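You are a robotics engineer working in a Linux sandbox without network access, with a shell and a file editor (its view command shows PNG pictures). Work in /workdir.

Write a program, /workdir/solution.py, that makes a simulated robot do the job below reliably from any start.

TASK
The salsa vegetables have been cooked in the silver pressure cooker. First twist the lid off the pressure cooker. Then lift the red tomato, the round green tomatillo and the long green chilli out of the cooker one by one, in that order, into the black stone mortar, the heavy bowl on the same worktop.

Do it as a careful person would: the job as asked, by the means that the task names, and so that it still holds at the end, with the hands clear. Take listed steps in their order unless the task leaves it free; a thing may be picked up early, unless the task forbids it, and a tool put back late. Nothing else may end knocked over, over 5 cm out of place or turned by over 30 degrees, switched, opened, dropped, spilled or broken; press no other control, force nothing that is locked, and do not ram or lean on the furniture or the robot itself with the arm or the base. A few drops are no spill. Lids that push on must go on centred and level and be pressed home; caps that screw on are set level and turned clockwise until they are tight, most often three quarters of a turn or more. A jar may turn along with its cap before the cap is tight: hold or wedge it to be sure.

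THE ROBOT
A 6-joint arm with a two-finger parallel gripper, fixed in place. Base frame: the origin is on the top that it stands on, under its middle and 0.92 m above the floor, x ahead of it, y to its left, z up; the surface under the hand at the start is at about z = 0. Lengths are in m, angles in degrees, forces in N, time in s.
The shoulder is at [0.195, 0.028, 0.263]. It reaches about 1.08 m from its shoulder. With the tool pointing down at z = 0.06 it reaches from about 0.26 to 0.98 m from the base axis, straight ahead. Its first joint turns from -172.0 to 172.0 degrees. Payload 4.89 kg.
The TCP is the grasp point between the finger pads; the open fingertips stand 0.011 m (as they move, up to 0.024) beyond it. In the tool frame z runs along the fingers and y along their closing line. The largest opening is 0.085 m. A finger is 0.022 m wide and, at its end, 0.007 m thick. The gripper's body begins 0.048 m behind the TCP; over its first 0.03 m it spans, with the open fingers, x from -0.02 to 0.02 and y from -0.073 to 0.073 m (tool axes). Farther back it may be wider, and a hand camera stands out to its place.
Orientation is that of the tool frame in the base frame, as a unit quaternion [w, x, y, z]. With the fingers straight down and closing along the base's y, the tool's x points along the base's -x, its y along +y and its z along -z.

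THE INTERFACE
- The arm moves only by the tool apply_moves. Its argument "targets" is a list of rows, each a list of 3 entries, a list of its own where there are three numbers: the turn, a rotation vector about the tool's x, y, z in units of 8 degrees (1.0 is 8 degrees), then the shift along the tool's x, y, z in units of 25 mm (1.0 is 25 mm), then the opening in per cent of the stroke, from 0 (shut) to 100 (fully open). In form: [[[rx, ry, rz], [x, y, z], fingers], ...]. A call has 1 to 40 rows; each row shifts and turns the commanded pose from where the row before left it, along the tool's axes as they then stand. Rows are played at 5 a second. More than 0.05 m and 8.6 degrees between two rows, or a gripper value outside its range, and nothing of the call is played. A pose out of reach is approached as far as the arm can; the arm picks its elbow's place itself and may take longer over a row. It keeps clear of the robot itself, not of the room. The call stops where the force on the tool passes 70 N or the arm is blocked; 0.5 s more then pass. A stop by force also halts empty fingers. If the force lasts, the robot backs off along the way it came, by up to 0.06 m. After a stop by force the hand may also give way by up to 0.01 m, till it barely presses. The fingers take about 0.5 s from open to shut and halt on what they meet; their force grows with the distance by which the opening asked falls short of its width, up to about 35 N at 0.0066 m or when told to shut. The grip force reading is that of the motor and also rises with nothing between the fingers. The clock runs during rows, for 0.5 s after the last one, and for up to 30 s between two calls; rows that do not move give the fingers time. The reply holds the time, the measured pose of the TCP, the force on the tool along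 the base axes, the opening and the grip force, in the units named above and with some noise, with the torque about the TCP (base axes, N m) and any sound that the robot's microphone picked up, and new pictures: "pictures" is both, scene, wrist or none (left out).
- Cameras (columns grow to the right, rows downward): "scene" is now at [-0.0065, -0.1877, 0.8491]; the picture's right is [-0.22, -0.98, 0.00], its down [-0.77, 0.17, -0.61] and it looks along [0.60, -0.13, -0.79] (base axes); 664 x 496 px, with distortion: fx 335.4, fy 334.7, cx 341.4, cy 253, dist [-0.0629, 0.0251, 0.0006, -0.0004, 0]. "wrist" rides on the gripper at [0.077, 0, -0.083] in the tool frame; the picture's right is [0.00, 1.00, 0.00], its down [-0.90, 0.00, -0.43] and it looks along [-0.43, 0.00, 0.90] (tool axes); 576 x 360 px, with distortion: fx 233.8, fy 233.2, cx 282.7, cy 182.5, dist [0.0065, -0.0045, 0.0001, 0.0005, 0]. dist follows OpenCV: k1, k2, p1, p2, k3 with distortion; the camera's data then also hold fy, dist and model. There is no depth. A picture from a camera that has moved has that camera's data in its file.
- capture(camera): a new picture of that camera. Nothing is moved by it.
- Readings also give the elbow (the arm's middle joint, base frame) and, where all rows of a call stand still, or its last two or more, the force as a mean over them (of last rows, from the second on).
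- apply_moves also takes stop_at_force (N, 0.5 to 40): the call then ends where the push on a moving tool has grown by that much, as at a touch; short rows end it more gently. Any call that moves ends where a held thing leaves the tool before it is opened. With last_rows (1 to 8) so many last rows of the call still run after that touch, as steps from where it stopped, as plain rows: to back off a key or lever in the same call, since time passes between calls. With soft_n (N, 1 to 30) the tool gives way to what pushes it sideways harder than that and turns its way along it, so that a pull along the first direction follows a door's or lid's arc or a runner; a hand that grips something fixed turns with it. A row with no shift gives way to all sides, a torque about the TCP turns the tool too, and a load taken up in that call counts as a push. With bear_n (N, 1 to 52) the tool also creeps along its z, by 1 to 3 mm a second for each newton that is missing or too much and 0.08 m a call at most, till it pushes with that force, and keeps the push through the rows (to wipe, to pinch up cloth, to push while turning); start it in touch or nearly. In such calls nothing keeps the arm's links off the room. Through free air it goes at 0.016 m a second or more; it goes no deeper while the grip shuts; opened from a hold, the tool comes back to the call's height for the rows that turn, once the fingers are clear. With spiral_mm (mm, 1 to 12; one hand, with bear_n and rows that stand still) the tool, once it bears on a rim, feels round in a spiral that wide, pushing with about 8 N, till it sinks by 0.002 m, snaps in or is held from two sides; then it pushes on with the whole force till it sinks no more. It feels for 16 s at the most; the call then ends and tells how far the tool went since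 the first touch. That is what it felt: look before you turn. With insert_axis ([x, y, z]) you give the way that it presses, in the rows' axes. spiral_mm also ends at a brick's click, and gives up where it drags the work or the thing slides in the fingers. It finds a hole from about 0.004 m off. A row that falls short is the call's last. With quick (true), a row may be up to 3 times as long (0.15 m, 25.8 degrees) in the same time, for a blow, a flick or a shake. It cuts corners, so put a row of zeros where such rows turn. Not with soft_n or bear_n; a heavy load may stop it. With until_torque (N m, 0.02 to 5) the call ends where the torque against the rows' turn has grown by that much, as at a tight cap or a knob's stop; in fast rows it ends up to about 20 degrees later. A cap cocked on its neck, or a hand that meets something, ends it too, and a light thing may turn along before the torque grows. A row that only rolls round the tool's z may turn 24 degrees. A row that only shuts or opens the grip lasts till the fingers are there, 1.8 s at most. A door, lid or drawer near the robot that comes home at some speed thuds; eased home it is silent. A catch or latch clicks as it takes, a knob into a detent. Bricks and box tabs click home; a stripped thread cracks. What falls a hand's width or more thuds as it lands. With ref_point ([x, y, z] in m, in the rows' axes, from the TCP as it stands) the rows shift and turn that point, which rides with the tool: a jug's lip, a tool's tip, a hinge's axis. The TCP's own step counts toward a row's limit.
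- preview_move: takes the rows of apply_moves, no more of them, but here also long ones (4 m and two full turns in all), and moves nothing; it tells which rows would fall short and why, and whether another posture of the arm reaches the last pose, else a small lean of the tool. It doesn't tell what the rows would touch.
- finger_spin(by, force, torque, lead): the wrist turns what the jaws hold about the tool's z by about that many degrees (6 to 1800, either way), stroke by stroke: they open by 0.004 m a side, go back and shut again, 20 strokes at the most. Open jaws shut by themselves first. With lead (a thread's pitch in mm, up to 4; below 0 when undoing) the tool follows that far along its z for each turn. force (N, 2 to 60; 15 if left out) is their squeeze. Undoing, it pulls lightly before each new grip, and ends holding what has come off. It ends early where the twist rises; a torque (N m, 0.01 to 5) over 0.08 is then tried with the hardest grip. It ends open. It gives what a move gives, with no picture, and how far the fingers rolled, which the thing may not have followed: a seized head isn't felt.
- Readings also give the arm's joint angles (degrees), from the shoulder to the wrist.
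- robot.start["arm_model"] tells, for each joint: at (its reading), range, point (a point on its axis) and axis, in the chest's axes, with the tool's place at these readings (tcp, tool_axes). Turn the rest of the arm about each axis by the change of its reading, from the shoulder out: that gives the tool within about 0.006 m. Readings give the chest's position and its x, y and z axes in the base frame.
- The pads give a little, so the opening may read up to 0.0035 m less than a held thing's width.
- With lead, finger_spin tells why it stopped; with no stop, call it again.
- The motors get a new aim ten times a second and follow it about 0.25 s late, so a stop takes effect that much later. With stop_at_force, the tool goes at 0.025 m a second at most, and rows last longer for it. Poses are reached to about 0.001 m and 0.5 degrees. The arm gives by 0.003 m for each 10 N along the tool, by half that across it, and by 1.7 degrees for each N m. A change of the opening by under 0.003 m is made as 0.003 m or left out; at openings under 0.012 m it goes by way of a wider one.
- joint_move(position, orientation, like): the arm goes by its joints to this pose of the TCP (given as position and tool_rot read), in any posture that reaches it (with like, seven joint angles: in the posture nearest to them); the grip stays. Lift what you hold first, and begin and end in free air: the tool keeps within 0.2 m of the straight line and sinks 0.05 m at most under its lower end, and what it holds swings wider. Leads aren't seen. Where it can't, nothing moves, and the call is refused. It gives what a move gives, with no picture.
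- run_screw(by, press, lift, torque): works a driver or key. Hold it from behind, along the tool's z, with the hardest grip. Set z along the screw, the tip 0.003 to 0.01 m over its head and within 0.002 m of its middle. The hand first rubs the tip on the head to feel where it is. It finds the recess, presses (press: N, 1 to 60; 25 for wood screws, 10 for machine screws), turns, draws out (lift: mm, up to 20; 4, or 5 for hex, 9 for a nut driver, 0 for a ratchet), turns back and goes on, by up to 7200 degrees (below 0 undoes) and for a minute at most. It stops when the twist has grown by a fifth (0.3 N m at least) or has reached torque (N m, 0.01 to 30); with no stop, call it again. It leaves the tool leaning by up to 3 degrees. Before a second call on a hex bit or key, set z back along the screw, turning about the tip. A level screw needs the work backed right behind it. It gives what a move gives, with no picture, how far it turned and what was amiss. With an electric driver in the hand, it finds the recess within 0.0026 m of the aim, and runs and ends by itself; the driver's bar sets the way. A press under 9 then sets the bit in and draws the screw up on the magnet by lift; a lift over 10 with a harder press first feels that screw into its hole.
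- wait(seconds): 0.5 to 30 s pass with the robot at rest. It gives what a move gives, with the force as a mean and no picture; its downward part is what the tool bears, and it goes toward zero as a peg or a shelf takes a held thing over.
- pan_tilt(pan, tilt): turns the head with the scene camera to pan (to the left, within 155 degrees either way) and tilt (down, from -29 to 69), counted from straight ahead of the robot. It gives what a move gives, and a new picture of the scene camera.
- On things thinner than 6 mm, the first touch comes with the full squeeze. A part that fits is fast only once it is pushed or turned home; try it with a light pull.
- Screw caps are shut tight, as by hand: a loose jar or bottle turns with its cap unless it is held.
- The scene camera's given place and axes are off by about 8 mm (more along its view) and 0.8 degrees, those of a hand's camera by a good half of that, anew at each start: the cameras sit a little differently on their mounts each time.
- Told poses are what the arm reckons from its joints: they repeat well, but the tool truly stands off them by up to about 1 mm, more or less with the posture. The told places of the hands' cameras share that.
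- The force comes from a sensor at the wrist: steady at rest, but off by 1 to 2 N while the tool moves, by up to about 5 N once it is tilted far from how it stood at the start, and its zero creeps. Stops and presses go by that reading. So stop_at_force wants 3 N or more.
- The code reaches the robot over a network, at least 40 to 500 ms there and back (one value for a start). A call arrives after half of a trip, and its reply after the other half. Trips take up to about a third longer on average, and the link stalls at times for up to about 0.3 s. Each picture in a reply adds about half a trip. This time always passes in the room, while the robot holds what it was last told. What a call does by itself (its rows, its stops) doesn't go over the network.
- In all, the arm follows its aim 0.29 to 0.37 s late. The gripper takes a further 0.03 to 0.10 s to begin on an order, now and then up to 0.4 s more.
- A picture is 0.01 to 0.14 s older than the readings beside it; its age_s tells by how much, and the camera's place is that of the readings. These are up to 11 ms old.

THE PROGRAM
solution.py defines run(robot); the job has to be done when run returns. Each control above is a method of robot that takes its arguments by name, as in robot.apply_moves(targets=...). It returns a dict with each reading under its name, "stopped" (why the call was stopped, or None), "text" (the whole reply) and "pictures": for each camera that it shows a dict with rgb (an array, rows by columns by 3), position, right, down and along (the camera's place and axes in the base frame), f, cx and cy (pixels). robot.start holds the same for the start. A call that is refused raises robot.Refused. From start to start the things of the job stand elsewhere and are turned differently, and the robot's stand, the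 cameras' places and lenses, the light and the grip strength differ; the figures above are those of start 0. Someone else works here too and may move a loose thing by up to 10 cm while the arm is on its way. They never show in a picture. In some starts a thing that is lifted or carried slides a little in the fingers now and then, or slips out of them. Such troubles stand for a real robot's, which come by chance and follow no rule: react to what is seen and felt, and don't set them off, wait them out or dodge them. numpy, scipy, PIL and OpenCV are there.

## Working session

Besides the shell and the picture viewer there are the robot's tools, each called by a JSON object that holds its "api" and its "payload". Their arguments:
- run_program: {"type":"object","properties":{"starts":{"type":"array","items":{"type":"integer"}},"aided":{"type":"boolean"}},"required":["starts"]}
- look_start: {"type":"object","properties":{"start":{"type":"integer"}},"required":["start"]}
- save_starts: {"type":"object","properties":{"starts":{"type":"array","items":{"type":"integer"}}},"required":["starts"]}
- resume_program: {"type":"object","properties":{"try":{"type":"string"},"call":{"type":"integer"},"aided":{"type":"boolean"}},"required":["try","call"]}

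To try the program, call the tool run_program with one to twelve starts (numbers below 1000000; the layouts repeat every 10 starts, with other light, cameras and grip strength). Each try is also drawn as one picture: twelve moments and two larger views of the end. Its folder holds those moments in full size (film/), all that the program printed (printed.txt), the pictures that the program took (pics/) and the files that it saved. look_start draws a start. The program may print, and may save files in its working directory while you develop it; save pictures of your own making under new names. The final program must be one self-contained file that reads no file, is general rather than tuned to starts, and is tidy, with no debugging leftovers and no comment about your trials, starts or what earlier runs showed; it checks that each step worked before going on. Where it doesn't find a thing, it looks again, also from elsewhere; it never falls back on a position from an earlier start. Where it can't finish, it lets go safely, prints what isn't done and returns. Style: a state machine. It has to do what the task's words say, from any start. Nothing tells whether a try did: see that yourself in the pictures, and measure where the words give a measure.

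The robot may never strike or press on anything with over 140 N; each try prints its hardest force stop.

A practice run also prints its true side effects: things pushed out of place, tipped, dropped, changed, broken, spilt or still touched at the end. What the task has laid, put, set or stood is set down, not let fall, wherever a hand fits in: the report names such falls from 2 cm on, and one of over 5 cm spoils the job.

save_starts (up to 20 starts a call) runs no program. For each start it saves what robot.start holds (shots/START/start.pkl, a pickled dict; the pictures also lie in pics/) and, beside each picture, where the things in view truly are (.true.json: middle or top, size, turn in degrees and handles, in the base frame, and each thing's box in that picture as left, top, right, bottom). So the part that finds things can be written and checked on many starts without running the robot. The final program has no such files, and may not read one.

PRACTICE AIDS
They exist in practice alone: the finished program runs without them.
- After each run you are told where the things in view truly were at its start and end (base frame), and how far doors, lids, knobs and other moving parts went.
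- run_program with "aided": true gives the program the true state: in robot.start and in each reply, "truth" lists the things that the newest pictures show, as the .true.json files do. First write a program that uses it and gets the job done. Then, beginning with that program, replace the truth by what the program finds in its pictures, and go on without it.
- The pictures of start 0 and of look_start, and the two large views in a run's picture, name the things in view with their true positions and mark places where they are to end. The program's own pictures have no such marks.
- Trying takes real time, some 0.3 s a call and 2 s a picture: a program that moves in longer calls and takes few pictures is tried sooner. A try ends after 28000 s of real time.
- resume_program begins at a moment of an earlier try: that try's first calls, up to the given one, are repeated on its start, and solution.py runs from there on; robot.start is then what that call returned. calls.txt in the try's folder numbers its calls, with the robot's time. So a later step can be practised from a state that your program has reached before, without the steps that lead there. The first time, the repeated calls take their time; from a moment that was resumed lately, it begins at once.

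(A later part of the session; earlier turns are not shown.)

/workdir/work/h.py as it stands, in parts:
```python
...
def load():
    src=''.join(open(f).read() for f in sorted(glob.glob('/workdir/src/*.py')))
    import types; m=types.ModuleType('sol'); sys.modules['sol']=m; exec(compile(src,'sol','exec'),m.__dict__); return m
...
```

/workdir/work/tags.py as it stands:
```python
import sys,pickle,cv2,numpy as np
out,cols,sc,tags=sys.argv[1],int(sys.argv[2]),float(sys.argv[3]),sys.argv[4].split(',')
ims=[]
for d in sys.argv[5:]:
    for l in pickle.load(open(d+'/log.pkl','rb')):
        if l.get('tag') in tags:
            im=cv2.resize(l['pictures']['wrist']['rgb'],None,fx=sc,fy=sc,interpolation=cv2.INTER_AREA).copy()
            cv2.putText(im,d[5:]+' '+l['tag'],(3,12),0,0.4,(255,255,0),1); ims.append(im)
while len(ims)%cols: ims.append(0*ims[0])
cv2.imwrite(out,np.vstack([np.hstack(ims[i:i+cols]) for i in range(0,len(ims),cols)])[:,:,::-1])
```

{"api": "run_program", "payload": {"starts": [3,2,0,1], "aided": true}}

```text
start 3: the program ran to its end; ended at 300 s after 120 calls; force stops 0; side effects: none; picture: runs/024_start3/film.png
truly, at the start (base frame, m): pressure cooker middle [0.534, -0.491, 0.075], turned 45.0 degrees; lava stone mortar middle [0.795, 0.118, 0.05], turned 139.0 degrees; pressure cooker lid middle [0.53, -0.488, 0.178], turned 45.0 degrees
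truly, at the end (base frame, m): pressure cooker middle [0.532, -0.491, 0.075], turned 42.0 degrees; plum tomato middle [0.778, 0.131, 0.067], turned -136.0 degrees; lava stone mortar middle [0.796, 0.118, 0.05], turned 139.0 degrees; tomatillo middle [0.814, 0.092, 0.064], turned 58.0 degrees; jalapeno chilli middle [0.827, 0.139, 0.057], turned 119.0 degrees; tortilla press lid middle [0.885, 0.009, 0.143], turned to 112.0 degrees (shut 0.0, open 112.0); serrano chilli middle [0.941, 0.191, 0.008], turned 61.0 degrees; serrano chilli middle [0.964, 0.167, 0.008], turned 53.0 degrees; stone pestle middle [0.629, 0.205, 0.052], turned 45.0 degrees; tongs middle [0.742, -0.056, 0.015], turned 135.0 degrees; tortilla press middle [0.979, -0.088, 0.025], turned 45.0 degrees
truly, parts that move: tortilla press lid turns from 0 (shut) to 112 (open) degrees: 112 at the start, 112 to 112 on the way, 112 at the end
6 -0.4346  0.    ] lid -3.0 pot -47.6 gap 44.6
> find_lid_room 67.8
   room [([0.481, -0.162, 0.0], -3), ([0.613, -0.198, 0.0], -3), ([0.553, -0.15, 0.0], -18)]
> inspect_cooker 72.0
   cooker [ 0.4837 -0.4345  0.    ] lid -3.2 pot -47.6 gap 44.4
> lift_lid 75.7
   feel False 81.2 [0.4841, -0.4354, 0.2078] [-0.1, -0.5, -0.4] 0.0553 0.1
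> lay_lid_down 87.6
   feel False 100.3 [0.4799, -0.1629, 0.0871] [0.3, -0.5, -4.9] 0.0279 37.7
   feel True 104.6 [0.4796, -0.163, 0.0576] [0.2, -0.3, -5.2] 0.0279 37.9
> inspect_cooker 108.5
   cooker [ 0.4834 -0.4341  0.    ] lid -3.2 pot -47.6 gap 44.4
> fetch 114.4
    plan_grasp ('tomato', [0.4536, -0.402, 0.029], 47, [0.4536, -0.402, 0.029], [[7.0, 7.0, -0.0], 137.0], 0.085, 0.0069)
   feel False 132.2 [0.4544, -0.4025, 0.0403] [-0.4, -0.4, -0.1] 0.0852 0.0
   feel False 134.5 [0.4554, -0.4026, 0.0278] [-0.2, -0.5, 0.2] 0.0852 0.1
   grip True 139.4 [0.4555, -0.4026, 0.0289] [-0.6, -0.2, 4.3] 0.0676 8.6
> deliver 141.3
    plan_set_down ([-0.018, 0.012, 0.072], -31, [])
   feel False 161.0 [0.7777, 0.1317, 0.1217] [0.4, -0.8, -0.7] 0.066 3.6
   feel True 167.1 [0.7774, 0.1317, 0.0721] [0.1, -0.8, 0.7] 0.066 4.0
> check_mortar 171.0
> fetch 175.9
    plan_grasp ('tomatillo', [0.4864, -0.4383, 0.026], 91, [0.4866, -0.4386, 0.0304], [[4.0, 3.0, -0.0], -59.0], 0.064, 0.0083)
   feel False 194.9 [0.4856, -0.4381, 0.0432] [0.0, -0.4, -0.2] 0.0644 0.1
   feel False 197.0 [0.4856, -0.4382, 0.0313] [0.5, -0.2, 0.5] 0.0644 0.0
   grip True 202.6 [0.4857, -0.4383, 0.0317] [0.1, 0.2, 3.6] 0.0424 9.8
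> deliver 204.4
    plan_set_down ([0.018, -0.024, 0.073], -51, ['tomato'])
   feel False 222.0 [0.8138, 0.0954, 0.1236] [0.0, -0.3, 0.1] 0.0416 7.5
   feel True 228.6 [0.8136, 0.0954, 0.0701] [0.2, -0.1, 0.7] 0.0416 7.4
> check_mortar 232.5
> fetch 237.8
    plan_grasp ('chilli', [0.5109, -0.4723, 0.0185], 53, [0.507, -0.4694, 0.0366], [[-9.0, -12.0, 0.0], -127.0], 0.041999999999999996, 0.0082)
   feel False 257.3 [0.5056, -0.469, 0.0497] [-0.5, 0.3, 0.1] 0.042 0.0
   feel False 259.5 [0.5057, -0.4695, 0.0374] [0.3, 0.5, -0.2] 0.042 0.1
   grip True 263.9 [0.5057, -0.4695, 0.0375] [0.3, 0.9, 0.2] 0.0224 9.7
> deliver 265.8
    plan_set_down ([0.036, 0.018, 0.099], -52, ['tomato', 'tomatillo'])
   feel False 284.0 [0.8311, 0.1377, 0.1306] [-0.1, 0.2, 0.4] 0.0216 6.9
   feel True 290.3 [0.8312, 0.1382, 0.0791] [-0.4, -0.4, 0.6] 0.0216 7.2
> check_mortar 294.1
Done: the lid is off and the tomato, tomatillo and chilli are in the mortar.

start 2: the program ran to its end; ended at 277 s after 120 calls; force stops 0; side effects: none; picture: runs/024_start2/film.png
truly, at the start (base frame, m): pressure cooker middle [0.569, -0.527, 0.075], turned 45.0 degrees; lava stone mortar middle [0.838, 0.073, 0.05], turned -43.0 degrees; pressure cooker lid middle [0.565, -0.523, 0.178], turned 45.0 degrees
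truly, at the end (base frame, m): pressure cooker middle [0.568, -0.528, 0.075], turned 45.0 degrees; plum tomato middle [0.819, 0.086, 0.067], turned -129.0 degrees; lava stone mortar middle [0.838, 0.073, 0.05], turned -43.0 degrees; tomatillo middle [0.862, 0.052, 0.064], turned 64.0 degrees; jalapeno chilli middle [0.87, 0.097, 0.057], turned 121.0 degrees; tortilla press lid middle [0.921, -0.026, 0.143], turned to 112.0 degrees (shut 0.0, open 112.0); serrano chilli middle [0.977, 0.155, 0.008], turned 61.0 degrees; stone pestle middle [0.665, 0.17, 0.052], turned 45.0 degrees; serrano chilli middle [1.0, 0.131, 0.008], turned 53.0 degrees; tongs middle [0.777, -0.091, 0.015], turned 135.0 degrees; tortilla press middle [1.014, -0.123, 0.025], turned 45.0 degrees
truly, parts that move: tortilla press lid turns from 0 (shut) to 112 (open) degrees: 112 at the start, 112 to 112 on the way, 112 at the end
, -0.214, 0.0], -13), ([0.645, -0.226, 0.0], -13), ([0.537, -0.142, 0.0], -13)]
> inspect_cooker 67.4
   cooker [ 0.5165 -0.4751  0.    ] lid 2.2 pot -45.2 gap 47.4
> lift_lid 70.7
   feel False 75.8 [0.5157, -0.4757, 0.2085] [0.1, 0.2, 0.3] 0.0554 0.0
> lay_lid_down 81.4
   feel False 93.6 [0.5717, -0.2152, 0.0869] [0.3, 0.0, -5.2] 0.0281 28.2
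   feel True 98.0 [0.574, -0.2138, 0.0574] [-0.5, -0.1, -4.9] 0.0281 28.2
> inspect_cooker 101.5
   cooker [ 0.5175 -0.4739  0.    ] lid 2.2 pot -45.2 gap 47.4
> fetch 106.8
    plan_grasp ('tomato', [0.4846, -0.4442, 0.029], 49, [0.4846, -0.4442, 0.029], [[7.0, 8.0, -0.0], 139.0], 0.085, 0.0079)
   feel False 123.8 [0.4838, -0.4452, 0.0395] [-0.2, 0.6, -0.1] 0.085 0.1
   feel False 125.6 [0.4839, -0.4456, 0.0279] [-0.5, 0.8, -0.1] 0.085 0.0
   grip True 129.7 [0.4843, -0.4455, 0.029] [-0.2, 0.4, 1.9] 0.0675 8.4
> deliver 131.3
    plan_set_down ([-0.018, 0.012, 0.071], -35, [])
   feel False 148.8 [0.8203, 0.0839, 0.1222] [0.0, -0.1, -0.5] 0.0675 7.9
   feel True 155.2 [0.8204, 0.0838, 0.0686] [-0.1, -0.1, 0.5] 0.0675 7.6
> check_mortar 158.7
> fetch 163.3
    plan_grasp ('tomatillo', [0.5195, -0.4794, 0.026], 99, [0.5198, -0.4797, 0.0304], [[4.0, 3.0, -0.0], -51.0], 0.064, 0.0113)
   feel False 180.7 [0.5194, -0.479, 0.0432] [-0.4, -0.1, 0.7] 0.0644 0.0
   feel False 182.6 [0.5191, -0.4795, 0.0304] [-0.1, -0.1, 0.9] 0.0644 0.0
   grip True 187.2 [0.5191, -0.4795, 0.0309] [-0.1, 0.1, 1.5] 0.0433 10.6
> deliver 188.9
    plan_set_down ([0.024, -0.018, 0.072], -35, ['tomato'])
   feel False 204.8 [0.8612, 0.0546, 0.1218] [-0.6, -0.5, 0.3] 0.0429 10.0
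   feel True 211.1 [0.8613, 0.0545, 0.0696] [0.1, 0.1, 0.8] 0.0433 10.2
> check_mortar 214.6
> fetch 219.1
    plan_grasp ('chilli', [0.5454, -0.5114, 0.0185], 55, [0.5414, -0.5086, 0.0366], [[-9.0, -12.0, 0.0], -125.0], 0.041999999999999996, 0.0091)
   feel False 237.4 [0.5392, -0.5077, 0.0474] [0.4, -0.8, 1.3] 0.0421 0.0
   feel False 239.2 [0.5413, -0.5087, 0.0369] [0.2, -0.7, 1.2] 0.0421 0.1
   STOP stopped in row 1: the held thing left the tool; the commanded pose is 
   grip True 242.9 [0.5413, -0.5084, 0.0362] [0.6, -0.7, 1.0] 0.0226 7.2
> deliver 244.7
    plan_set_down ([0.036, 0.024, 0.103], -55, ['tomato', 'tomatillo'])
   feel False 261.8 [0.8748, 0.0961, 0.1294] [-0.3, -0.1, 0.8] 0.0218 6.3
   feel True 267.9 [0.875, 0.0956, 0.0801] [-0.6, -0.4, 1.1] 0.0218 5.9
> check_mortar 271.4
Done: the lid is off and the tomato, tomatillo and chilli are in the mortar.

start 0: the program ran to its end; ended at 339 s after 124 calls; force stops 0; side effects: none; picture: runs/024_start0/film.png
truly, at the start (base frame, m): pressure cooker middle [0.534, -0.491, 0.075], turned 45.0 degrees; lava stone mortar middle [0.793, 0.122, 0.05], turned -45.0 degrees; pressure cooker lid middle [0.53, -0.488, 0.178], turned 45.0 degrees
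truly, at the end (base frame, m): pressure cooker middle [0.532, -0.492, 0.075], turned 43.0 degrees; plum tomato middle [0.786, 0.137, 0.067], turned -155.0 degrees; lava stone mortar middle [0.793, 0.122, 0.05], turned -45.0 degrees; tomatillo middle [0.825, 0.104, 0.064], turned 70.0 degrees; jalapeno chilli middle [0.78, 0.079, 0.057], turned 155.0 degrees; tortilla press lid middle [0.885, 0.009, 0.143], turned to 112.0 degrees (shut 0.0, open 112.0); serrano chilli middle [0.941, 0.191, 0.008], turned 61.0 degrees; serrano chilli middle [0.964, 0.167, 0.008], turned 53.0 degrees; stone pestle middle [0.629, 0.205, 0.052], turned 45.0 degrees; tongs middle [0.742, -0.056, 0.015], turned 135.0 degrees; tortilla press middle [0.979, -0.088, 0.025], turned 45.0 degrees
truly, parts that move: tortilla press lid turns from 0 (shut) to 112 (open) degrees: 112 at the start, 112 to 112 on the way, 112 at the end
0.2, -0.1, 0.2] 0.0553 0.0
> lay_lid_down 98.6
   feel False 112.1 [0.4774, -0.1641, 0.0864] [-0.3, 0.1, -5.2] 0.028 35.1
   feel True 116.7 [0.4775, -0.1633, 0.0574] [-0.6, 1.1, -4.0] 0.028 34.9
> inspect_cooker 121.0
   cooker [ 0.4815 -0.436   0.    ] lid -2.2 pot -47.4 gap 45.2
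> fetch 127.4
    plan_grasp ('tomato', [0.451, -0.4046, 0.029], 46, [0.451, -0.4046, 0.029], [[7.0, 7.0, -0.0], 136.0], 0.085, 0.0078)
   feel False 146.8 [0.4526, -0.4056, 0.0393] [-0.2, 0.2, 0.4] 0.0847 0.1
   feel False 149.1 [0.4506, -0.4053, 0.0289] [0.3, -0.4, 0.7] 0.0847 0.1
   STOP stopped in row 1: the held thing left the tool; the commanded pose is 
   STOP stopped in row 1: the held thing left the tool; the commanded pose is 
   grip True 156.6 [0.4511, -0.4053, 0.0292] [-0.2, 0.2, 2.3] 0.0661 7.3
   STOP stopped in row 2: the held thing left the tool; the commanded pose is 
   grip True 161.4 [0.4512, -0.4056, 0.0377] [-0.3, -0.6, -0.2] 0.0623 14.0
> deliver 163.3
    plan_set_down ([-0.006, 0.012, 0.071], -61, [])
   feel False 185.7 [0.7872, 0.134, 0.1213] [-0.2, -0.4, -0.4] 0.0623 14.2
   feel True 192.0 [0.7872, 0.1342, 0.0737] [-0.9, 0.2, 1.4] 0.0623 14.5
> check_mortar 196.4
> fetch 202.5
    plan_grasp ('tomatillo', [0.4838, -0.4404, 0.026], 91, [0.484, -0.4407, 0.0304], [[4.0, 3.0, -0.0], -59.0], 0.064, 0.0085)
   feel False 223.3 [0.4832, -0.4397, 0.0426] [0.1, 0.3, 0.2] 0.0644 0.2
   feel False 225.6 [0.4831, -0.4397, 0.0307] [0.0, -0.1, 0.8] 0.0644 0.0
   grip True 232.5 [0.4831, -0.4398, 0.0312] [0.0, 0.5, 3.3] 0.042 11.1
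> deliver 234.6
    plan_set_down ([0.03, -0.018, 0.072], -31, ['tomato'])
   feel False 253.2 [0.8218, 0.1046, 0.1224] [0.0, 0.8, 0.0] 0.042 11.5
   feel True 259.9 [0.8211, 0.1046, 0.0695] [0.4, 0.4, -0.1] 0.042 11.2
> check_mortar 264.3
> fetch 270.0
    plan_grasp ('chilli', [0.5094, -0.474, 0.0185], 53, [0.5056, -0.4711, 0.0366], [[-9.0, -12.0, 0.0], -127.0], 0.041999999999999996, 0.0087)
   feel False 292.6 [0.5036, -0.4708, 0.0496] [-0.5, 0.5, -0.2] 0.042 0.1
   feel False 295.1 [0.5058, -0.4718, 0.0359] [-0.7, 0.0, 0.1] 0.042 0.1
   grip True 300.2 [0.5058, -0.4718, 0.0361] [-0.6, -0.1, 0.6] 0.0224 11.2
> deliver 302.4
    plan_set_down ([-0.006, -0.042, 0.103], -21, ['tomato', 'tomatillo'])
   feel False 321.9 [0.7858, 0.0804, 0.1281] [0.1, 0.2, 0.1] 0.0217 7.6
   feel True 328.4 [0.786, 0.0803, 0.0789] [-0.8, 0.7, 0.6] 0.0217 7.8
> check_mortar 332.7
Done: the lid is off and the tomato, tomatillo and chilli are in the mortar.

start 1: the program ran to its end; ended at 279 s after 119 calls; force stops 0; side effects: none; picture: runs/024_start1/film.png
truly, at the start (base frame, m): pressure cooker middle [0.569, -0.527, 0.075], turned 45.0 degrees; lava stone mortar middle [0.808, 0.083, 0.05], turned 46.0 degrees; stone pestle middle [0.665, 0.17, 0.052], turned 45.0 degrees; tortilla press lid middle [0.921, -0.026, 0.143], turned to 112.0 degrees (shut 0.0, open 112.0); tongs middle [0.777, -0.091, 0.015], turned 135.0 degrees
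truly, at the end (base frame, m): pressure cooker middle [0.567, -0.528, 0.075], turned 44.0 degrees; plum tomato middle [0.789, 0.094, 0.067], turned -133.0 degrees; lava stone mortar middle [0.808, 0.083, 0.05], turned 46.0 degrees; tomatillo middle [0.826, 0.053, 0.064], turned 53.0 degrees; jalapeno chilli middle [0.838, 0.1, 0.057], turned 118.0 degrees; tortilla press lid middle [0.921, -0.026, 0.143], turned to 112.0 degrees (shut 0.0, open 112.0); stone pestle middle [0.665, 0.17, 0.052], turned 45.0 degrees; serrano chilli middle [0.977, 0.155, 0.008], turned 61.0 degrees; serrano chilli middle [1.0, 0.131, 0.008], turned 53.0 degrees; tongs middle [0.777, -0.091, 0.015], turned 135.0 degrees; tortilla press middle [1.014, -0.123, 0.025], turned 45.0 degrees
truly, parts that move: tortilla press lid turns from 0 (shut) to 112 (open) degrees: 112 at the start, 112 to 112 on the way, 112 at the end
m [([0.499, -0.202, 0.0], -31), ([0.523, -0.106, 0.0], -16), ([0.511, -0.034, 0.0], -31)]
> inspect_cooker 67.7
   cooker [ 0.5145 -0.4753  0.    ] lid -0.8 pot -45.4 gap 44.6
> lift_lid 71.0
   feel False 75.9 [0.5146, -0.4746, 0.2076] [-0.8, 0.3, 0.6] 0.0553 0.0
> lay_lid_down 81.5
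   feel False 93.7 [0.499, -0.202, 0.0865] [-0.9, 0.0, -4.8] 0.0279 31.7
   feel True 97.9 [0.4987, -0.202, 0.0565] [-0.8, 0.2, -4.5] 0.0279 31.6
> inspect_cooker 101.4
   cooker [ 0.5151 -0.4735  0.    ] lid -0.8 pot -45.4 gap 44.6
> fetch 106.9
    plan_grasp ('tomato', [0.4831, -0.4437, 0.029], 48, [0.4831, -0.4437, 0.029], [[7.0, 7.0, -0.0], 138.0], 0.085, 0.0076)
   feel False 123.7 [0.4841, -0.4449, 0.0394] [-0.7, -0.5, 0.3] 0.0851 0.1
   feel False 125.6 [0.4829, -0.4452, 0.029] [-0.9, 0.0, 0.2] 0.0851 0.1
   grip True 130.4 [0.4834, -0.4448, 0.0306] [-1.2, 0.0, 3.1] 0.0673 9.2
> deliver 132.1
    plan_set_down ([-0.018, 0.012, 0.072], -34, [])
   feel False 149.5 [0.79, 0.0938, 0.1226] [-0.7, 0.1, -0.5] 0.0669 7.3
   feel True 155.7 [0.79, 0.0936, 0.0708] [-0.7, -0.2, 0.9] 0.0669 7.9
> check_mortar 159.2
> fetch 163.7
    plan_grasp ('tomatillo', [0.5177, -0.479, 0.026], 97, [0.5179, -0.4793, 0.0304], [[4.0, 3.0, -0.0], -53.0], 0.064, 0.009)
   feel False 181.2 [0.5194, -0.4791, 0.0428] [-0.8, 0.3, 0.8] 0.064 0.1
   feel False 183.1 [0.5194, -0.479, 0.0309] [-0.5, -0.2, 0.4] 0.064 0.0
   STOP stopped in row 1: the held thing left the tool; the commanded pose is 
   grip True 188.5 [0.5192, -0.4786, 0.0305] [-0.4, -0.2, 0.5] 0.042 10.5
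> deliver 190.1
    plan_set_down ([0.018, -0.024, 0.072], -54, ['tomato'])
   feel False 206.3 [0.8262, 0.0566, 0.1233] [-0.2, -0.4, 0.0] 0.042 9.3
   feel True 212.8 [0.8267, 0.0564, 0.0695] [-0.3, -0.2, 0.4] 0.042 9.9
> check_mortar 216.3
> fetch 221.4
    plan_grasp ('chilli', [0.5439, -0.5111, 0.0185], 55, [0.5399, -0.5083, 0.0366], [[-9.0, -12.0, 0.0], -125.0], 0.041999999999999996, 0.0085)
   feel False 239.8 [0.5374, -0.5072, 0.0488] [-0.3, 0.2, 0.6] 0.0416 0.0
   feel False 241.8 [0.5394, -0.5081, 0.0366] [-0.1, 0.0, 0.8] 0.0416 0.1
   grip True 245.4 [0.5395, -0.5081, 0.0373] [-0.2, 0.2, 0.7] 0.0224 11.8
> deliver 247.1
    plan_set_down ([0.036, 0.018, 0.099], -54, ['tomato', 'tomatillo'])
   feel False 264.2 [0.8428, 0.099, 0.1297] [-0.3, -0.1, 0.4] 0.022 6.3
   feel True 270.7 [0.8435, 0.0988, 0.0776] [-0.1, -0.2, 1.0] 0.022 6.3
> check_mortar 274.2
Done: the lid is off and the tomato, tomatillo and chilli are in the mortar.
```

```bash
cd /workdir && python work/tags.py work/g2.png 6 0.55 deliver,check_mortar runs/024_start0 runs/024_start1 runs/024_start2 runs/024_start3; python - <<'EOF'
import pickle
for s in (0,1,2,3):
    for l in pickle.load(open(f'/workdir/runs/024_start{s}/log.pkl','rb')):
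        if l['tag']=='deliver':
            print(s,l['position'],l['width'],l['grip_force'],[(t['name'][:8],[round(a-b,3) for a,b in zip(t['centre'],l['position'])],t['yaw'],t['tilt']) for t in l['truth'] if t['centre'][2]>0.2 and 'roll' not in t['name']])
EOF
```

```text
0 [0.8058, 0.1227, 0.2604] 0.0623 14.2 [('plum tom', [0.001, 0.0, -0.005], -85.0, 10)]
0 [0.8063, 0.1252, 0.2598] 0.042 11.3 [('tomatill', [0.002, -0.0, -0.005], 111.0, 5)]
0 [0.8058, 0.1254, 0.2589] 0.022 10.6 [('jalapeno', [-0.005, -0.0, -0.018], -178.0, 18)]
1 [0.8216, 0.081, 0.2603] 0.0669 8.1 [('plum tom', [0.002, 0.0, -0.002], -93.0, 10)]
1 [0.8232, 0.0825, 0.26] 0.042 9.6 [('tomatill', [-0.001, -0.001, -0.005], 105.0, 5)]
1 [0.8247, 0.0832, 0.2591] 0.0224 7.3 [('jalapeno', [-0.005, -0.0, -0.019], 179.0, 18)]
2 [0.852, 0.0714, 0.2584] 0.0675 7.8 [('plum tom', [0.002, 0.001, -0.0], -89.0, 10)]
2 [0.8504, 0.0741, 0.2597] 0.0429 10.7 [('tomatill', [-0.0, 0.001, -0.005], 101.0, 5)]
2 [0.8526, 0.0722, 0.2587] 0.0218 6.4 [('jalapeno', [-0.005, 0.001, -0.019], 178.0, 22)]
3 [0.8082, 0.1204, 0.26] 0.0672 6.5 [('plum tom', [0.004, 0.001, -0.002], -91.0, 10)]
3 [0.8141, 0.1193, 0.2584] 0.042 9.1 [('tomatill', [0.001, -0.0, -0.005], 112.0, 5)]
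3 [0.8099, 0.122, 0.2603] 0.0216 7.3 [('jalapeno', [-0.004, 0.0, -0.021], -178.0, 22)]
```

View /workdir/work/g2.png

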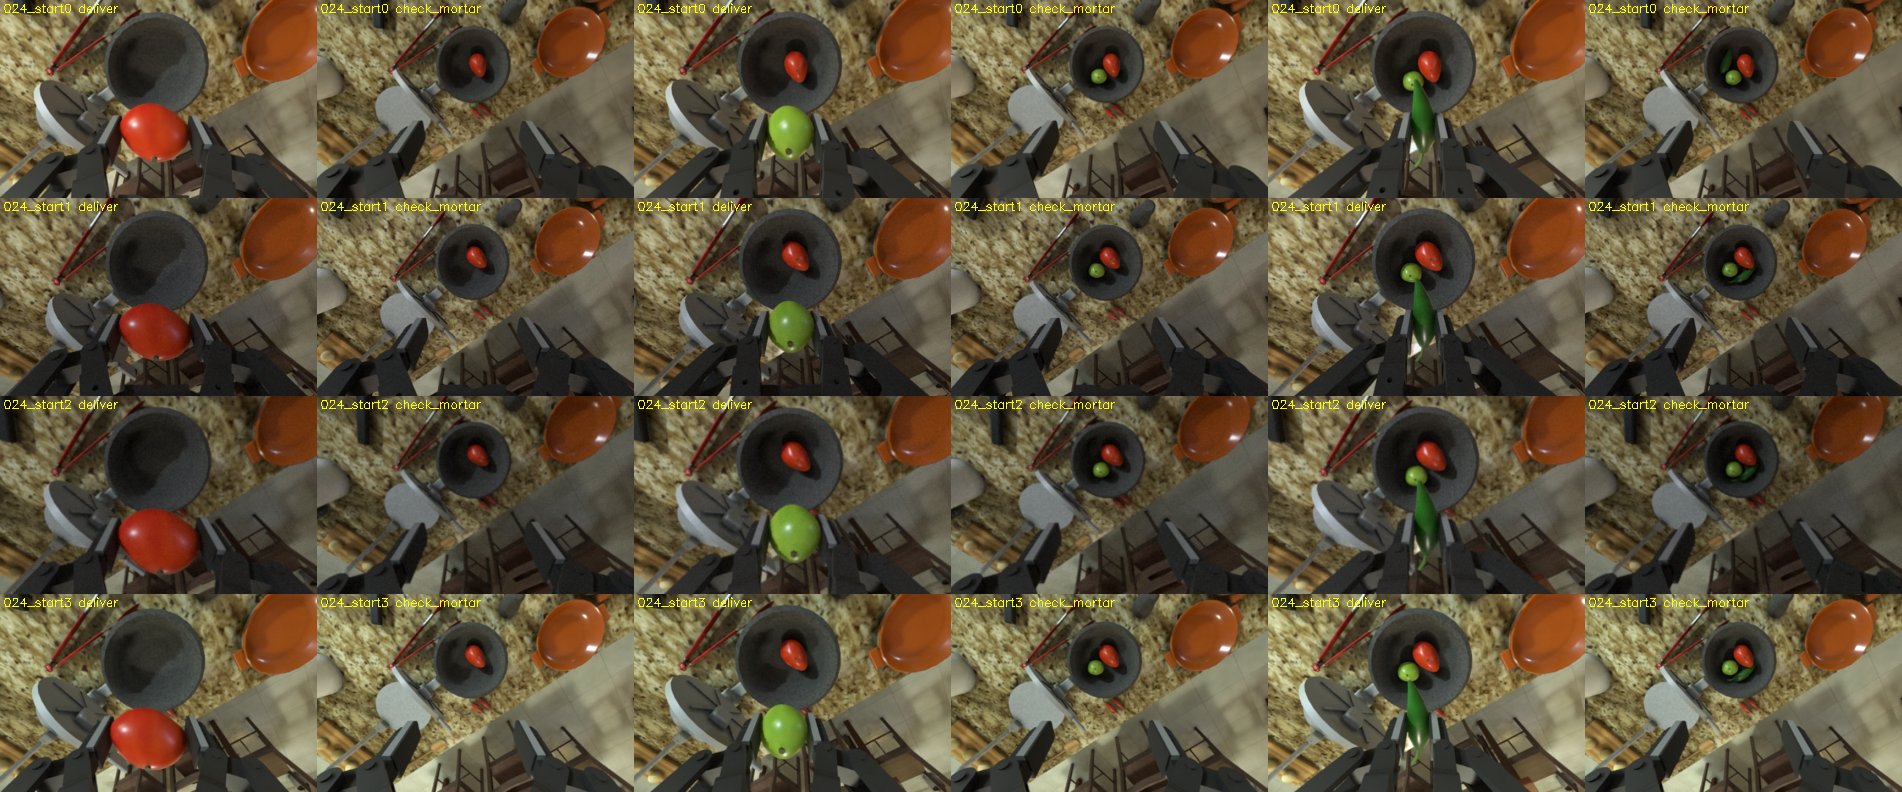

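{"api": "run_program", "payload": {"starts": [4,5,6,7,8,9,10,11,12,13,14,15], "aided": true}}

```text
start 4: the program ran to its end; ended at 474 s after 181 calls; force stops 0; side effects: none; picture: runs/025_start4/film.png
truly, at the start (base frame, m): pressure cooker middle [0.569, -0.456, 0.075], turned 45.0 degrees; lava stone mortar middle [0.828, 0.152, 0.05], turned 47.0 degrees; pressure cooker lid middle [0.565, -0.452, 0.178], turned 45.0 degrees
truly, at the end (base frame, m): pressure cooker middle [0.568, -0.455, 0.075], turned 41.0 degrees; plum tomato middle [0.809, 0.165, 0.067], turned -128.0 degrees; lava stone mortar middle [0.828, 0.152, 0.05], turned 47.0 degrees; tomatillo middle [0.852, 0.132, 0.064], turned 71.0 degrees; jalapeno chilli middle [0.862, 0.174, 0.057], turned 121.0 degrees; tortilla press lid middle [0.921, 0.044, 0.143], turned to 112.0 degrees (shut 0.0, open 112.0); stone pestle middle [0.665, 0.24, 0.052], turned 45.0 degrees; serrano chilli middle [0.977, 0.226, 0.008], turned 61.0 degrees; serrano chilli middle [1.0, 0.202, 0.008], turned 53.0 degrees; tongs middle [0.777, -0.02, 0.015], turned 135.0 degrees; tortilla press middle [1.014, -0.052, 0.025], turned 45.0 degrees
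truly, parts that move: tortilla press lid turns from 0 (shut) to 112 (open) degrees: 112 at the start, 112 to 112 on the way, 112 at the end
49, 0.029], -135, [0.4913, -0.3649, 0.029], [[9.0, 5.0, -0.0], 135.0], 0.085, 0.0079)
   feel True 260.4 [0.4909, -0.3657, 0.1305] [0.2, -0.2, -0.9] 0.0853 0.0
Setback in 'fetch': the hand met something on its way down to the tomato.
> withdraw 260.4
> check_mortar 263.4
> fetch 275.9
    plan_grasp ('tomato', [0.4917, -0.3652, 0.029], -135, [0.4917, -0.3652, 0.029], [[9.0, 5.0, -0.0], 134.0], 0.085, 0.0082)
   feel False 298.5 [0.4904, -0.3654, 0.0418] [0.1, -0.5, -0.5] 0.0853 0.0
   feel False 300.6 [0.4904, -0.3657, 0.029] [0.4, -0.1, -0.8] 0.0853 0.0
   grip True 305.2 [0.4905, -0.3658, 0.0307] [-0.2, -0.3, 2.0] 0.068 7.1
> deliver 307.1
   STOP stopped in row 33: the held thing left the tool; the commanded pose is
    plan_set_down ([-0.018, 0.006, 0.072], -20, [])
   feel False 326.7 [0.8112, 0.1587, 0.1224] [-0.2, -0.2, -1.0] 0.0668 4.3
   feel True 332.9 [0.8118, 0.1589, 0.0744] [0.1, 0.2, -0.2] 0.0673 3.9
> check_mortar 336.9
> fetch 341.6
    plan_grasp ('tomatillo', [0.5239, -0.4027, 0.026], 92, [0.5241, -0.4031, 0.0304], [[4.0, 3.0, -0.0], -58.0], 0.064, 0.0098)
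   feel False 361.0 [0.5223, -0.4026, 0.0431] [0.3, 0.1, -1.1] 0.0645 0.1
   feel False 363.2 [0.5225, -0.4027, 0.0313] [-0.1, 0.1, -0.6] 0.0645 0.1
   STOP stopped in row 1: the held thing left the tool; the commanded pose is 
   grip True 369.5 [0.5226, -0.4028, 0.031] [-0.1, 0.0, -0.1] 0.0413 10.8
> deliver 371.4
    plan_set_down ([0.024, -0.018, 0.072], -40, ['tomato'])
   feel False 389.9 [0.8533, 0.1342, 0.1232] [0.2, -0.4, -0.9] 0.0405 5.8
   STOP stopped in row 26: the held thing left the tool; the commanded pose is
   feel True 396.1 [0.8535, 0.1345, 0.0742] [0.2, -0.4, -0.4] 0.0393 2.4
   grip True 398.1 [0.8535, 0.1345, 0.0744] [0.0, -0.5, -0.5] 0.038 10.0
> check_mortar 402.1
> fetch 407.2
    plan_grasp ('chilli', [0.5472, -0.4361, 0.0185], 51, [0.5434, -0.433, 0.0366], [[-9.0, -12.0, 0.0], -129.0], 0.041999999999999996, 0.0083)
   feel False 427.3 [0.542, -0.4319, 0.0478] [-0.2, -0.2, 0.6] 0.0415 0.1
   feel False 429.6 [0.5421, -0.4318, 0.0358] [0.0, -0.4, 0.5] 0.0415 0.1
   grip True 434.8 [0.5421, -0.4317, 0.0359] [-0.3, -0.4, 0.3] 0.022 9.7
> deliver 436.9
    plan_set_down ([0.036, 0.024, 0.103], -60, ['tomato', 'tomatillo'])
   feel False 455.8 [0.8658, 0.1749, 0.129] [0.3, -0.3, -0.7] 0.0215 9.1
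   feel True 461.9 [0.8659, 0.1746, 0.0801] [-1.3, -0.6, -0.2] 0.0215 8.8
> check_mortar 467.6
Done: the lid is off and the tomato, tomatillo and chilli are in the mortar.

start 5: the program ran to its end; ended at 302 s after 129 calls; force stops 0; side effects: none; picture: runs/025_start5/film.png
truly, at the start (base frame, m): pressure cooker middle [0.498, -0.456, 0.075], turned 45.0 degrees; lava stone mortar middle [0.757, 0.146, 0.05], turned 144.0 degrees; tortilla press lid middle [0.85, 0.044, 0.143], turned to 112.0 degrees (shut 0.0, open 112.0); tongs middle [0.707, -0.02, 0.015], turned 135.0 degrees; pressure cooker lid middle [0.495, -0.452, 0.178], turned 45.0 degrees
truly, at the end (base frame, m): pressure cooker middle [0.499, -0.457, 0.075], turned 47.0 degrees; plum tomato middle [0.739, 0.133, 0.067], turned -64.0 degrees; lava stone mortar middle [0.757, 0.146, 0.05], turned 144.0 degrees; tomatillo middle [0.789, 0.153, 0.064], turned 115.0 degrees; jalapeno chilli middle [0.754, 0.183, 0.057], turned 179.0 degrees; tortilla press lid middle [0.85, 0.044, 0.143], turned to 112.0 degrees (shut 0.0, open 112.0); serrano chilli middle [0.906, 0.226, 0.008], turned 61.0 degrees; serrano chilli middle [0.929, 0.202, 0.008], turned 53.0 degrees; stone pestle middle [0.594, 0.24, 0.052], turned 45.0 degrees; tongs middle [0.707, -0.02, 0.015], turned 135.0 degrees; tortilla press middle [0.943, -0.052, 0.025], turned 45.0 degrees
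truly, parts that move: tortilla press lid turns from 0 (shut) to 112 (open) degrees: 112 at the start, 112 to 112 on the way, 112 at the end
oker [ 0.4457 -0.4072  0.    ] lid 2.0 pot -43.2 gap 45.2
> find_lid_room 82.1
   room [([0.503, -0.146, 0.0], -13), ([0.611, -0.194, 0.0], 2), ([0.575, -0.122, 0.0], -13)]
> inspect_cooker 85.9
   cooker [ 0.4454 -0.4072  0.    ] lid 1.8 pot -43.2 gap 45.0
> lift_lid 89.4
   feel False 94.7 [0.445, -0.407, 0.208] [-0.2, -0.5, 0.0] 0.0547 0.0
> lay_lid_down 100.6
   feel False 113.2 [0.5021, -0.1459, 0.0863] [-0.8, -0.3, -4.4] 0.0281 29.2
   feel True 117.4 [0.502, -0.1459, 0.0579] [-0.2, 0.4, -2.0] 0.0281 29.2
> inspect_cooker 121.2
   cooker [ 0.4456 -0.4053  0.    ] lid 1.8 pot -43.2 gap 45.0
> fetch 127.9
    plan_grasp ('tomato', [0.4131, -0.3763, 0.029], 51, [0.4131, -0.3763, 0.029], [[6.0, 8.0, -0.0], 141.0], 0.085, 0.007)
   feel False 145.2 [0.4136, -0.3766, 0.0414] [-0.2, -0.6, 0.5] 0.085 0.1
   feel False 147.2 [0.4133, -0.3759, 0.0294] [-0.6, -0.6, 0.5] 0.085 0.1
   grip True 154.2 [0.4138, -0.3761, 0.031] [-0.3, 0.1, 4.2] 0.067 13.5
> deliver 156.0
    plan_set_down ([-0.018, -0.012, 0.072], 31, [])
   feel False 173.3 [0.7412, 0.1338, 0.1232] [-0.3, -0.8, -0.5] 0.0662 12.6
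   feel True 179.7 [0.7415, 0.134, 0.0708] [0.1, -0.7, 1.0] 0.0662 12.7
> check_mortar 183.4
> fetch 187.8
    plan_grasp ('tomatillo', [0.4487, -0.4105, 0.026], 100, [0.4489, -0.4108, 0.0304], [[4.0, 3.0, -0.0], -50.0], 0.064, 0.0109)
   feel False 204.7 [0.4482, -0.4101, 0.0439] [-0.2, -0.5, 0.4] 0.0644 0.1
   feel False 206.7 [0.4481, -0.41, 0.0315] [-0.3, -0.5, 0.4] 0.0644 0.0
   grip True 212.1 [0.4481, -0.41, 0.032] [-0.3, -0.5, 1.3] 0.0428 11.5
> deliver 213.9
    plan_set_down ([0.03, 0.006, 0.073], 11, ['tomato'])
   feel False 229.4 [0.7883, 0.1524, 0.1243] [-0.2, -0.3, 0.2] 0.0421 8.4
   feel True 235.8 [0.7878, 0.1524, 0.0709] [0.0, 0.1, 0.2] 0.0421 9.1
> check_mortar 239.6
> fetch 243.3
    plan_grasp ('chilli', [0.4758, -0.4418, 0.0185], 57, [0.4718, -0.4392, 0.0366], [[-8.0, -13.0, 0.0], -123.0], 0.041999999999999996, 0.0081)
   feel False 263.6 [0.4701, -0.4386, 0.0489] [-0.2, -0.1, 0.1] 0.0425 0.0
   feel False 265.8 [0.47, -0.4387, 0.0363] [0.1, 0.1, 0.4] 0.0425 0.0
   grip True 270.1 [0.47, -0.4387, 0.0364] [-0.2, 0.1, 0.7] 0.0223 7.9
> deliver 271.8
    plan_set_down ([0.0, 0.042, 0.099], 1, ['tomato', 'tomatillo'])
   feel False 287.9 [0.7585, 0.1868, 0.1289] [-0.1, -0.7, 0.1] 0.022 6.7
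   feel True 294.0 [0.7581, 0.1868, 0.0796] [0.0, -0.1, 1.0] 0.022 6.8
> check_mortar 297.8
Done: the lid is off and the tomato, tomatillo and chilli are in the mortar.

start 6: the program ran to its end; ended at 297 s after 122 calls; force stops 0; side effects: none; picture: runs/025_start6/film.png
truly, at the start (base frame, m): pressure cooker middle [0.498, -0.456, 0.075], turned 45.0 degrees; lava stone mortar middle [0.761, 0.158, 0.05], turned -137.0 degrees; pressure cooker lid middle [0.495, -0.452, 0.178], turned 45.0 degrees
truly, at the end (base frame, m): pressure cooker middle [0.497, -0.457, 0.075], turned 43.0 degrees; plum tomato middle [0.742, 0.148, 0.067], turned -67.0 degrees; lava stone mortar middle [0.761, 0.158, 0.05], turned -137.0 degrees; tomatillo middle [0.778, 0.184, 0.064], turned 148.0 degrees; jalapeno chilli middle [0.798, 0.137, 0.057], turned -127.0 degrees; tortilla press lid middle [0.85, 0.044, 0.143], turned to 112.0 degrees (shut 0.0, open 112.0); serrano chilli middle [0.906, 0.226, 0.008], turned 61.0 degrees; serrano chilli middle [0.929, 0.202, 0.008], turned 53.0 degrees; stone pestle middle [0.594, 0.24, 0.052], turned 45.0 degrees; tongs middle [0.707, -0.02, 0.015], turned 135.0 degrees; tortilla press middle [0.943, -0.052, 0.025], turned 45.0 degrees
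truly, parts that move: tortilla press lid turns from 0 (shut) to 112 (open) degrees: 112 at the start, 112 to 112 on the way, 112 at the end
 commanded pose is 
> inspect_cooker 62.7
   cooker [ 0.4469 -0.401   0.    ] lid -2.4 pot -47.2 gap 44.8
> find_lid_room 67.7
   room [([0.48, -0.044, 0.0], -17)]
> inspect_cooker 71.6
   cooker [ 0.4463 -0.4009  0.    ] lid -2.4 pot -47.0 gap 44.6
> lift_lid 75.1
   feel False 80.5 [0.4461, -0.4018, 0.2073] [0.4, 0.2, 0.3] 0.0551 0.1
> lay_lid_down 86.8
   feel False 100.2 [0.4787, -0.0442, 0.0867] [0.3, 0.4, -4.4] 0.0281 37.6
   feel True 104.6 [0.4787, -0.0446, 0.0562] [-0.1, -0.1, -5.0] 0.0281 37.2
> inspect_cooker 108.4
   cooker [ 0.4471 -0.3998  0.    ] lid -2.4 pot -47.0 gap 44.6
> fetch 114.6
    plan_grasp ('tomato', [0.4162, -0.3693, 0.029], 48, [0.4162, -0.3693, 0.029], [[9.0, 5.0, -0.0], 138.0], 0.085, 0.0081)
   feel False 132.3 [0.4164, -0.3711, 0.0413] [-1.2, 0.5, 1.8] 0.0853 0.0
   feel False 134.3 [0.4165, -0.371, 0.0292] [-0.1, 0.7, 1.6] 0.0853 0.0
   grip True 140.0 [0.4161, -0.3713, 0.0303] [1.8, 0.9, 5.4] 0.0675 8.9
> deliver 141.8
    plan_set_down ([-0.018, -0.012, 0.072], 32, [])
   feel False 160.5 [0.7446, 0.1479, 0.1239] [0.0, 0.1, -0.3] 0.0672 6.4
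   feel True 167.0 [0.7447, 0.1478, 0.0714] [0.5, 0.5, 0.8] 0.0672 7.1
> check_mortar 170.8
> fetch 175.3
    plan_grasp ('tomatillo', [0.45, -0.4057, 0.026], 99, [0.4503, -0.406, 0.0304], [[4.0, 3.0, -0.0], -51.0], 0.064, 0.0104)
   feel False 193.9 [0.4509, -0.4068, 0.0426] [-0.2, 0.3, 1.0] 0.0645 0.0
   feel False 195.9 [0.4509, -0.4068, 0.0306] [-0.2, 0.4, 1.1] 0.0645 0.0
   grip True 200.7 [0.451, -0.4068, 0.0313] [-0.4, 0.4, 1.9] 0.0429 13.5
> deliver 202.5
    plan_set_down ([0.018, 0.024, 0.073], 52, ['tomato'])
   feel False 219.3 [0.7788, 0.1836, 0.1237] [-0.6, -0.3, 0.4] 0.0424 12.5
   feel True 225.8 [0.7792, 0.1841, 0.0699] [0.1, 0.3, 0.7] 0.0424 12.7
> check_mortar 229.7
> fetch 234.8
    plan_grasp ('chilli', [0.4756, -0.4362, 0.0185], 54, [0.4717, -0.4333, 0.0366], [[-9.0, -12.0, 0.0], -126.0], 0.041999999999999996, 0.007)
   feel False 255.5 [0.4708, -0.4343, 0.0489] [0.9, -0.3, -0.4] 0.0421 0.1
   feel False 257.7 [0.4707, -0.4343, 0.0371] [0.7, -1.1, -0.3] 0.0421 0.1
   grip True 261.8 [0.4707, -0.4343, 0.0372] [1.1, -0.7, 0.2] 0.0224 9.4
> deliver 263.6
    plan_set_down ([0.036, -0.018, 0.099], 62, ['tomato', 'tomatillo'])
   feel False 281.5 [0.7965, 0.1417, 0.1298] [-0.5, -0.1, 0.4] 0.0224 9.6
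   feel True 287.8 [0.7967, 0.1418, 0.0789] [-0.6, 0.1, 1.2] 0.0224 8.7
> check_mortar 291.6
Done: the lid is off and the tomato, tomatillo and chilli are in the mortar.

start 7: the program ran to its end; ended at 316 s after 121 calls; force stops 0; side effects: none; picture: runs/025_start7/film.png
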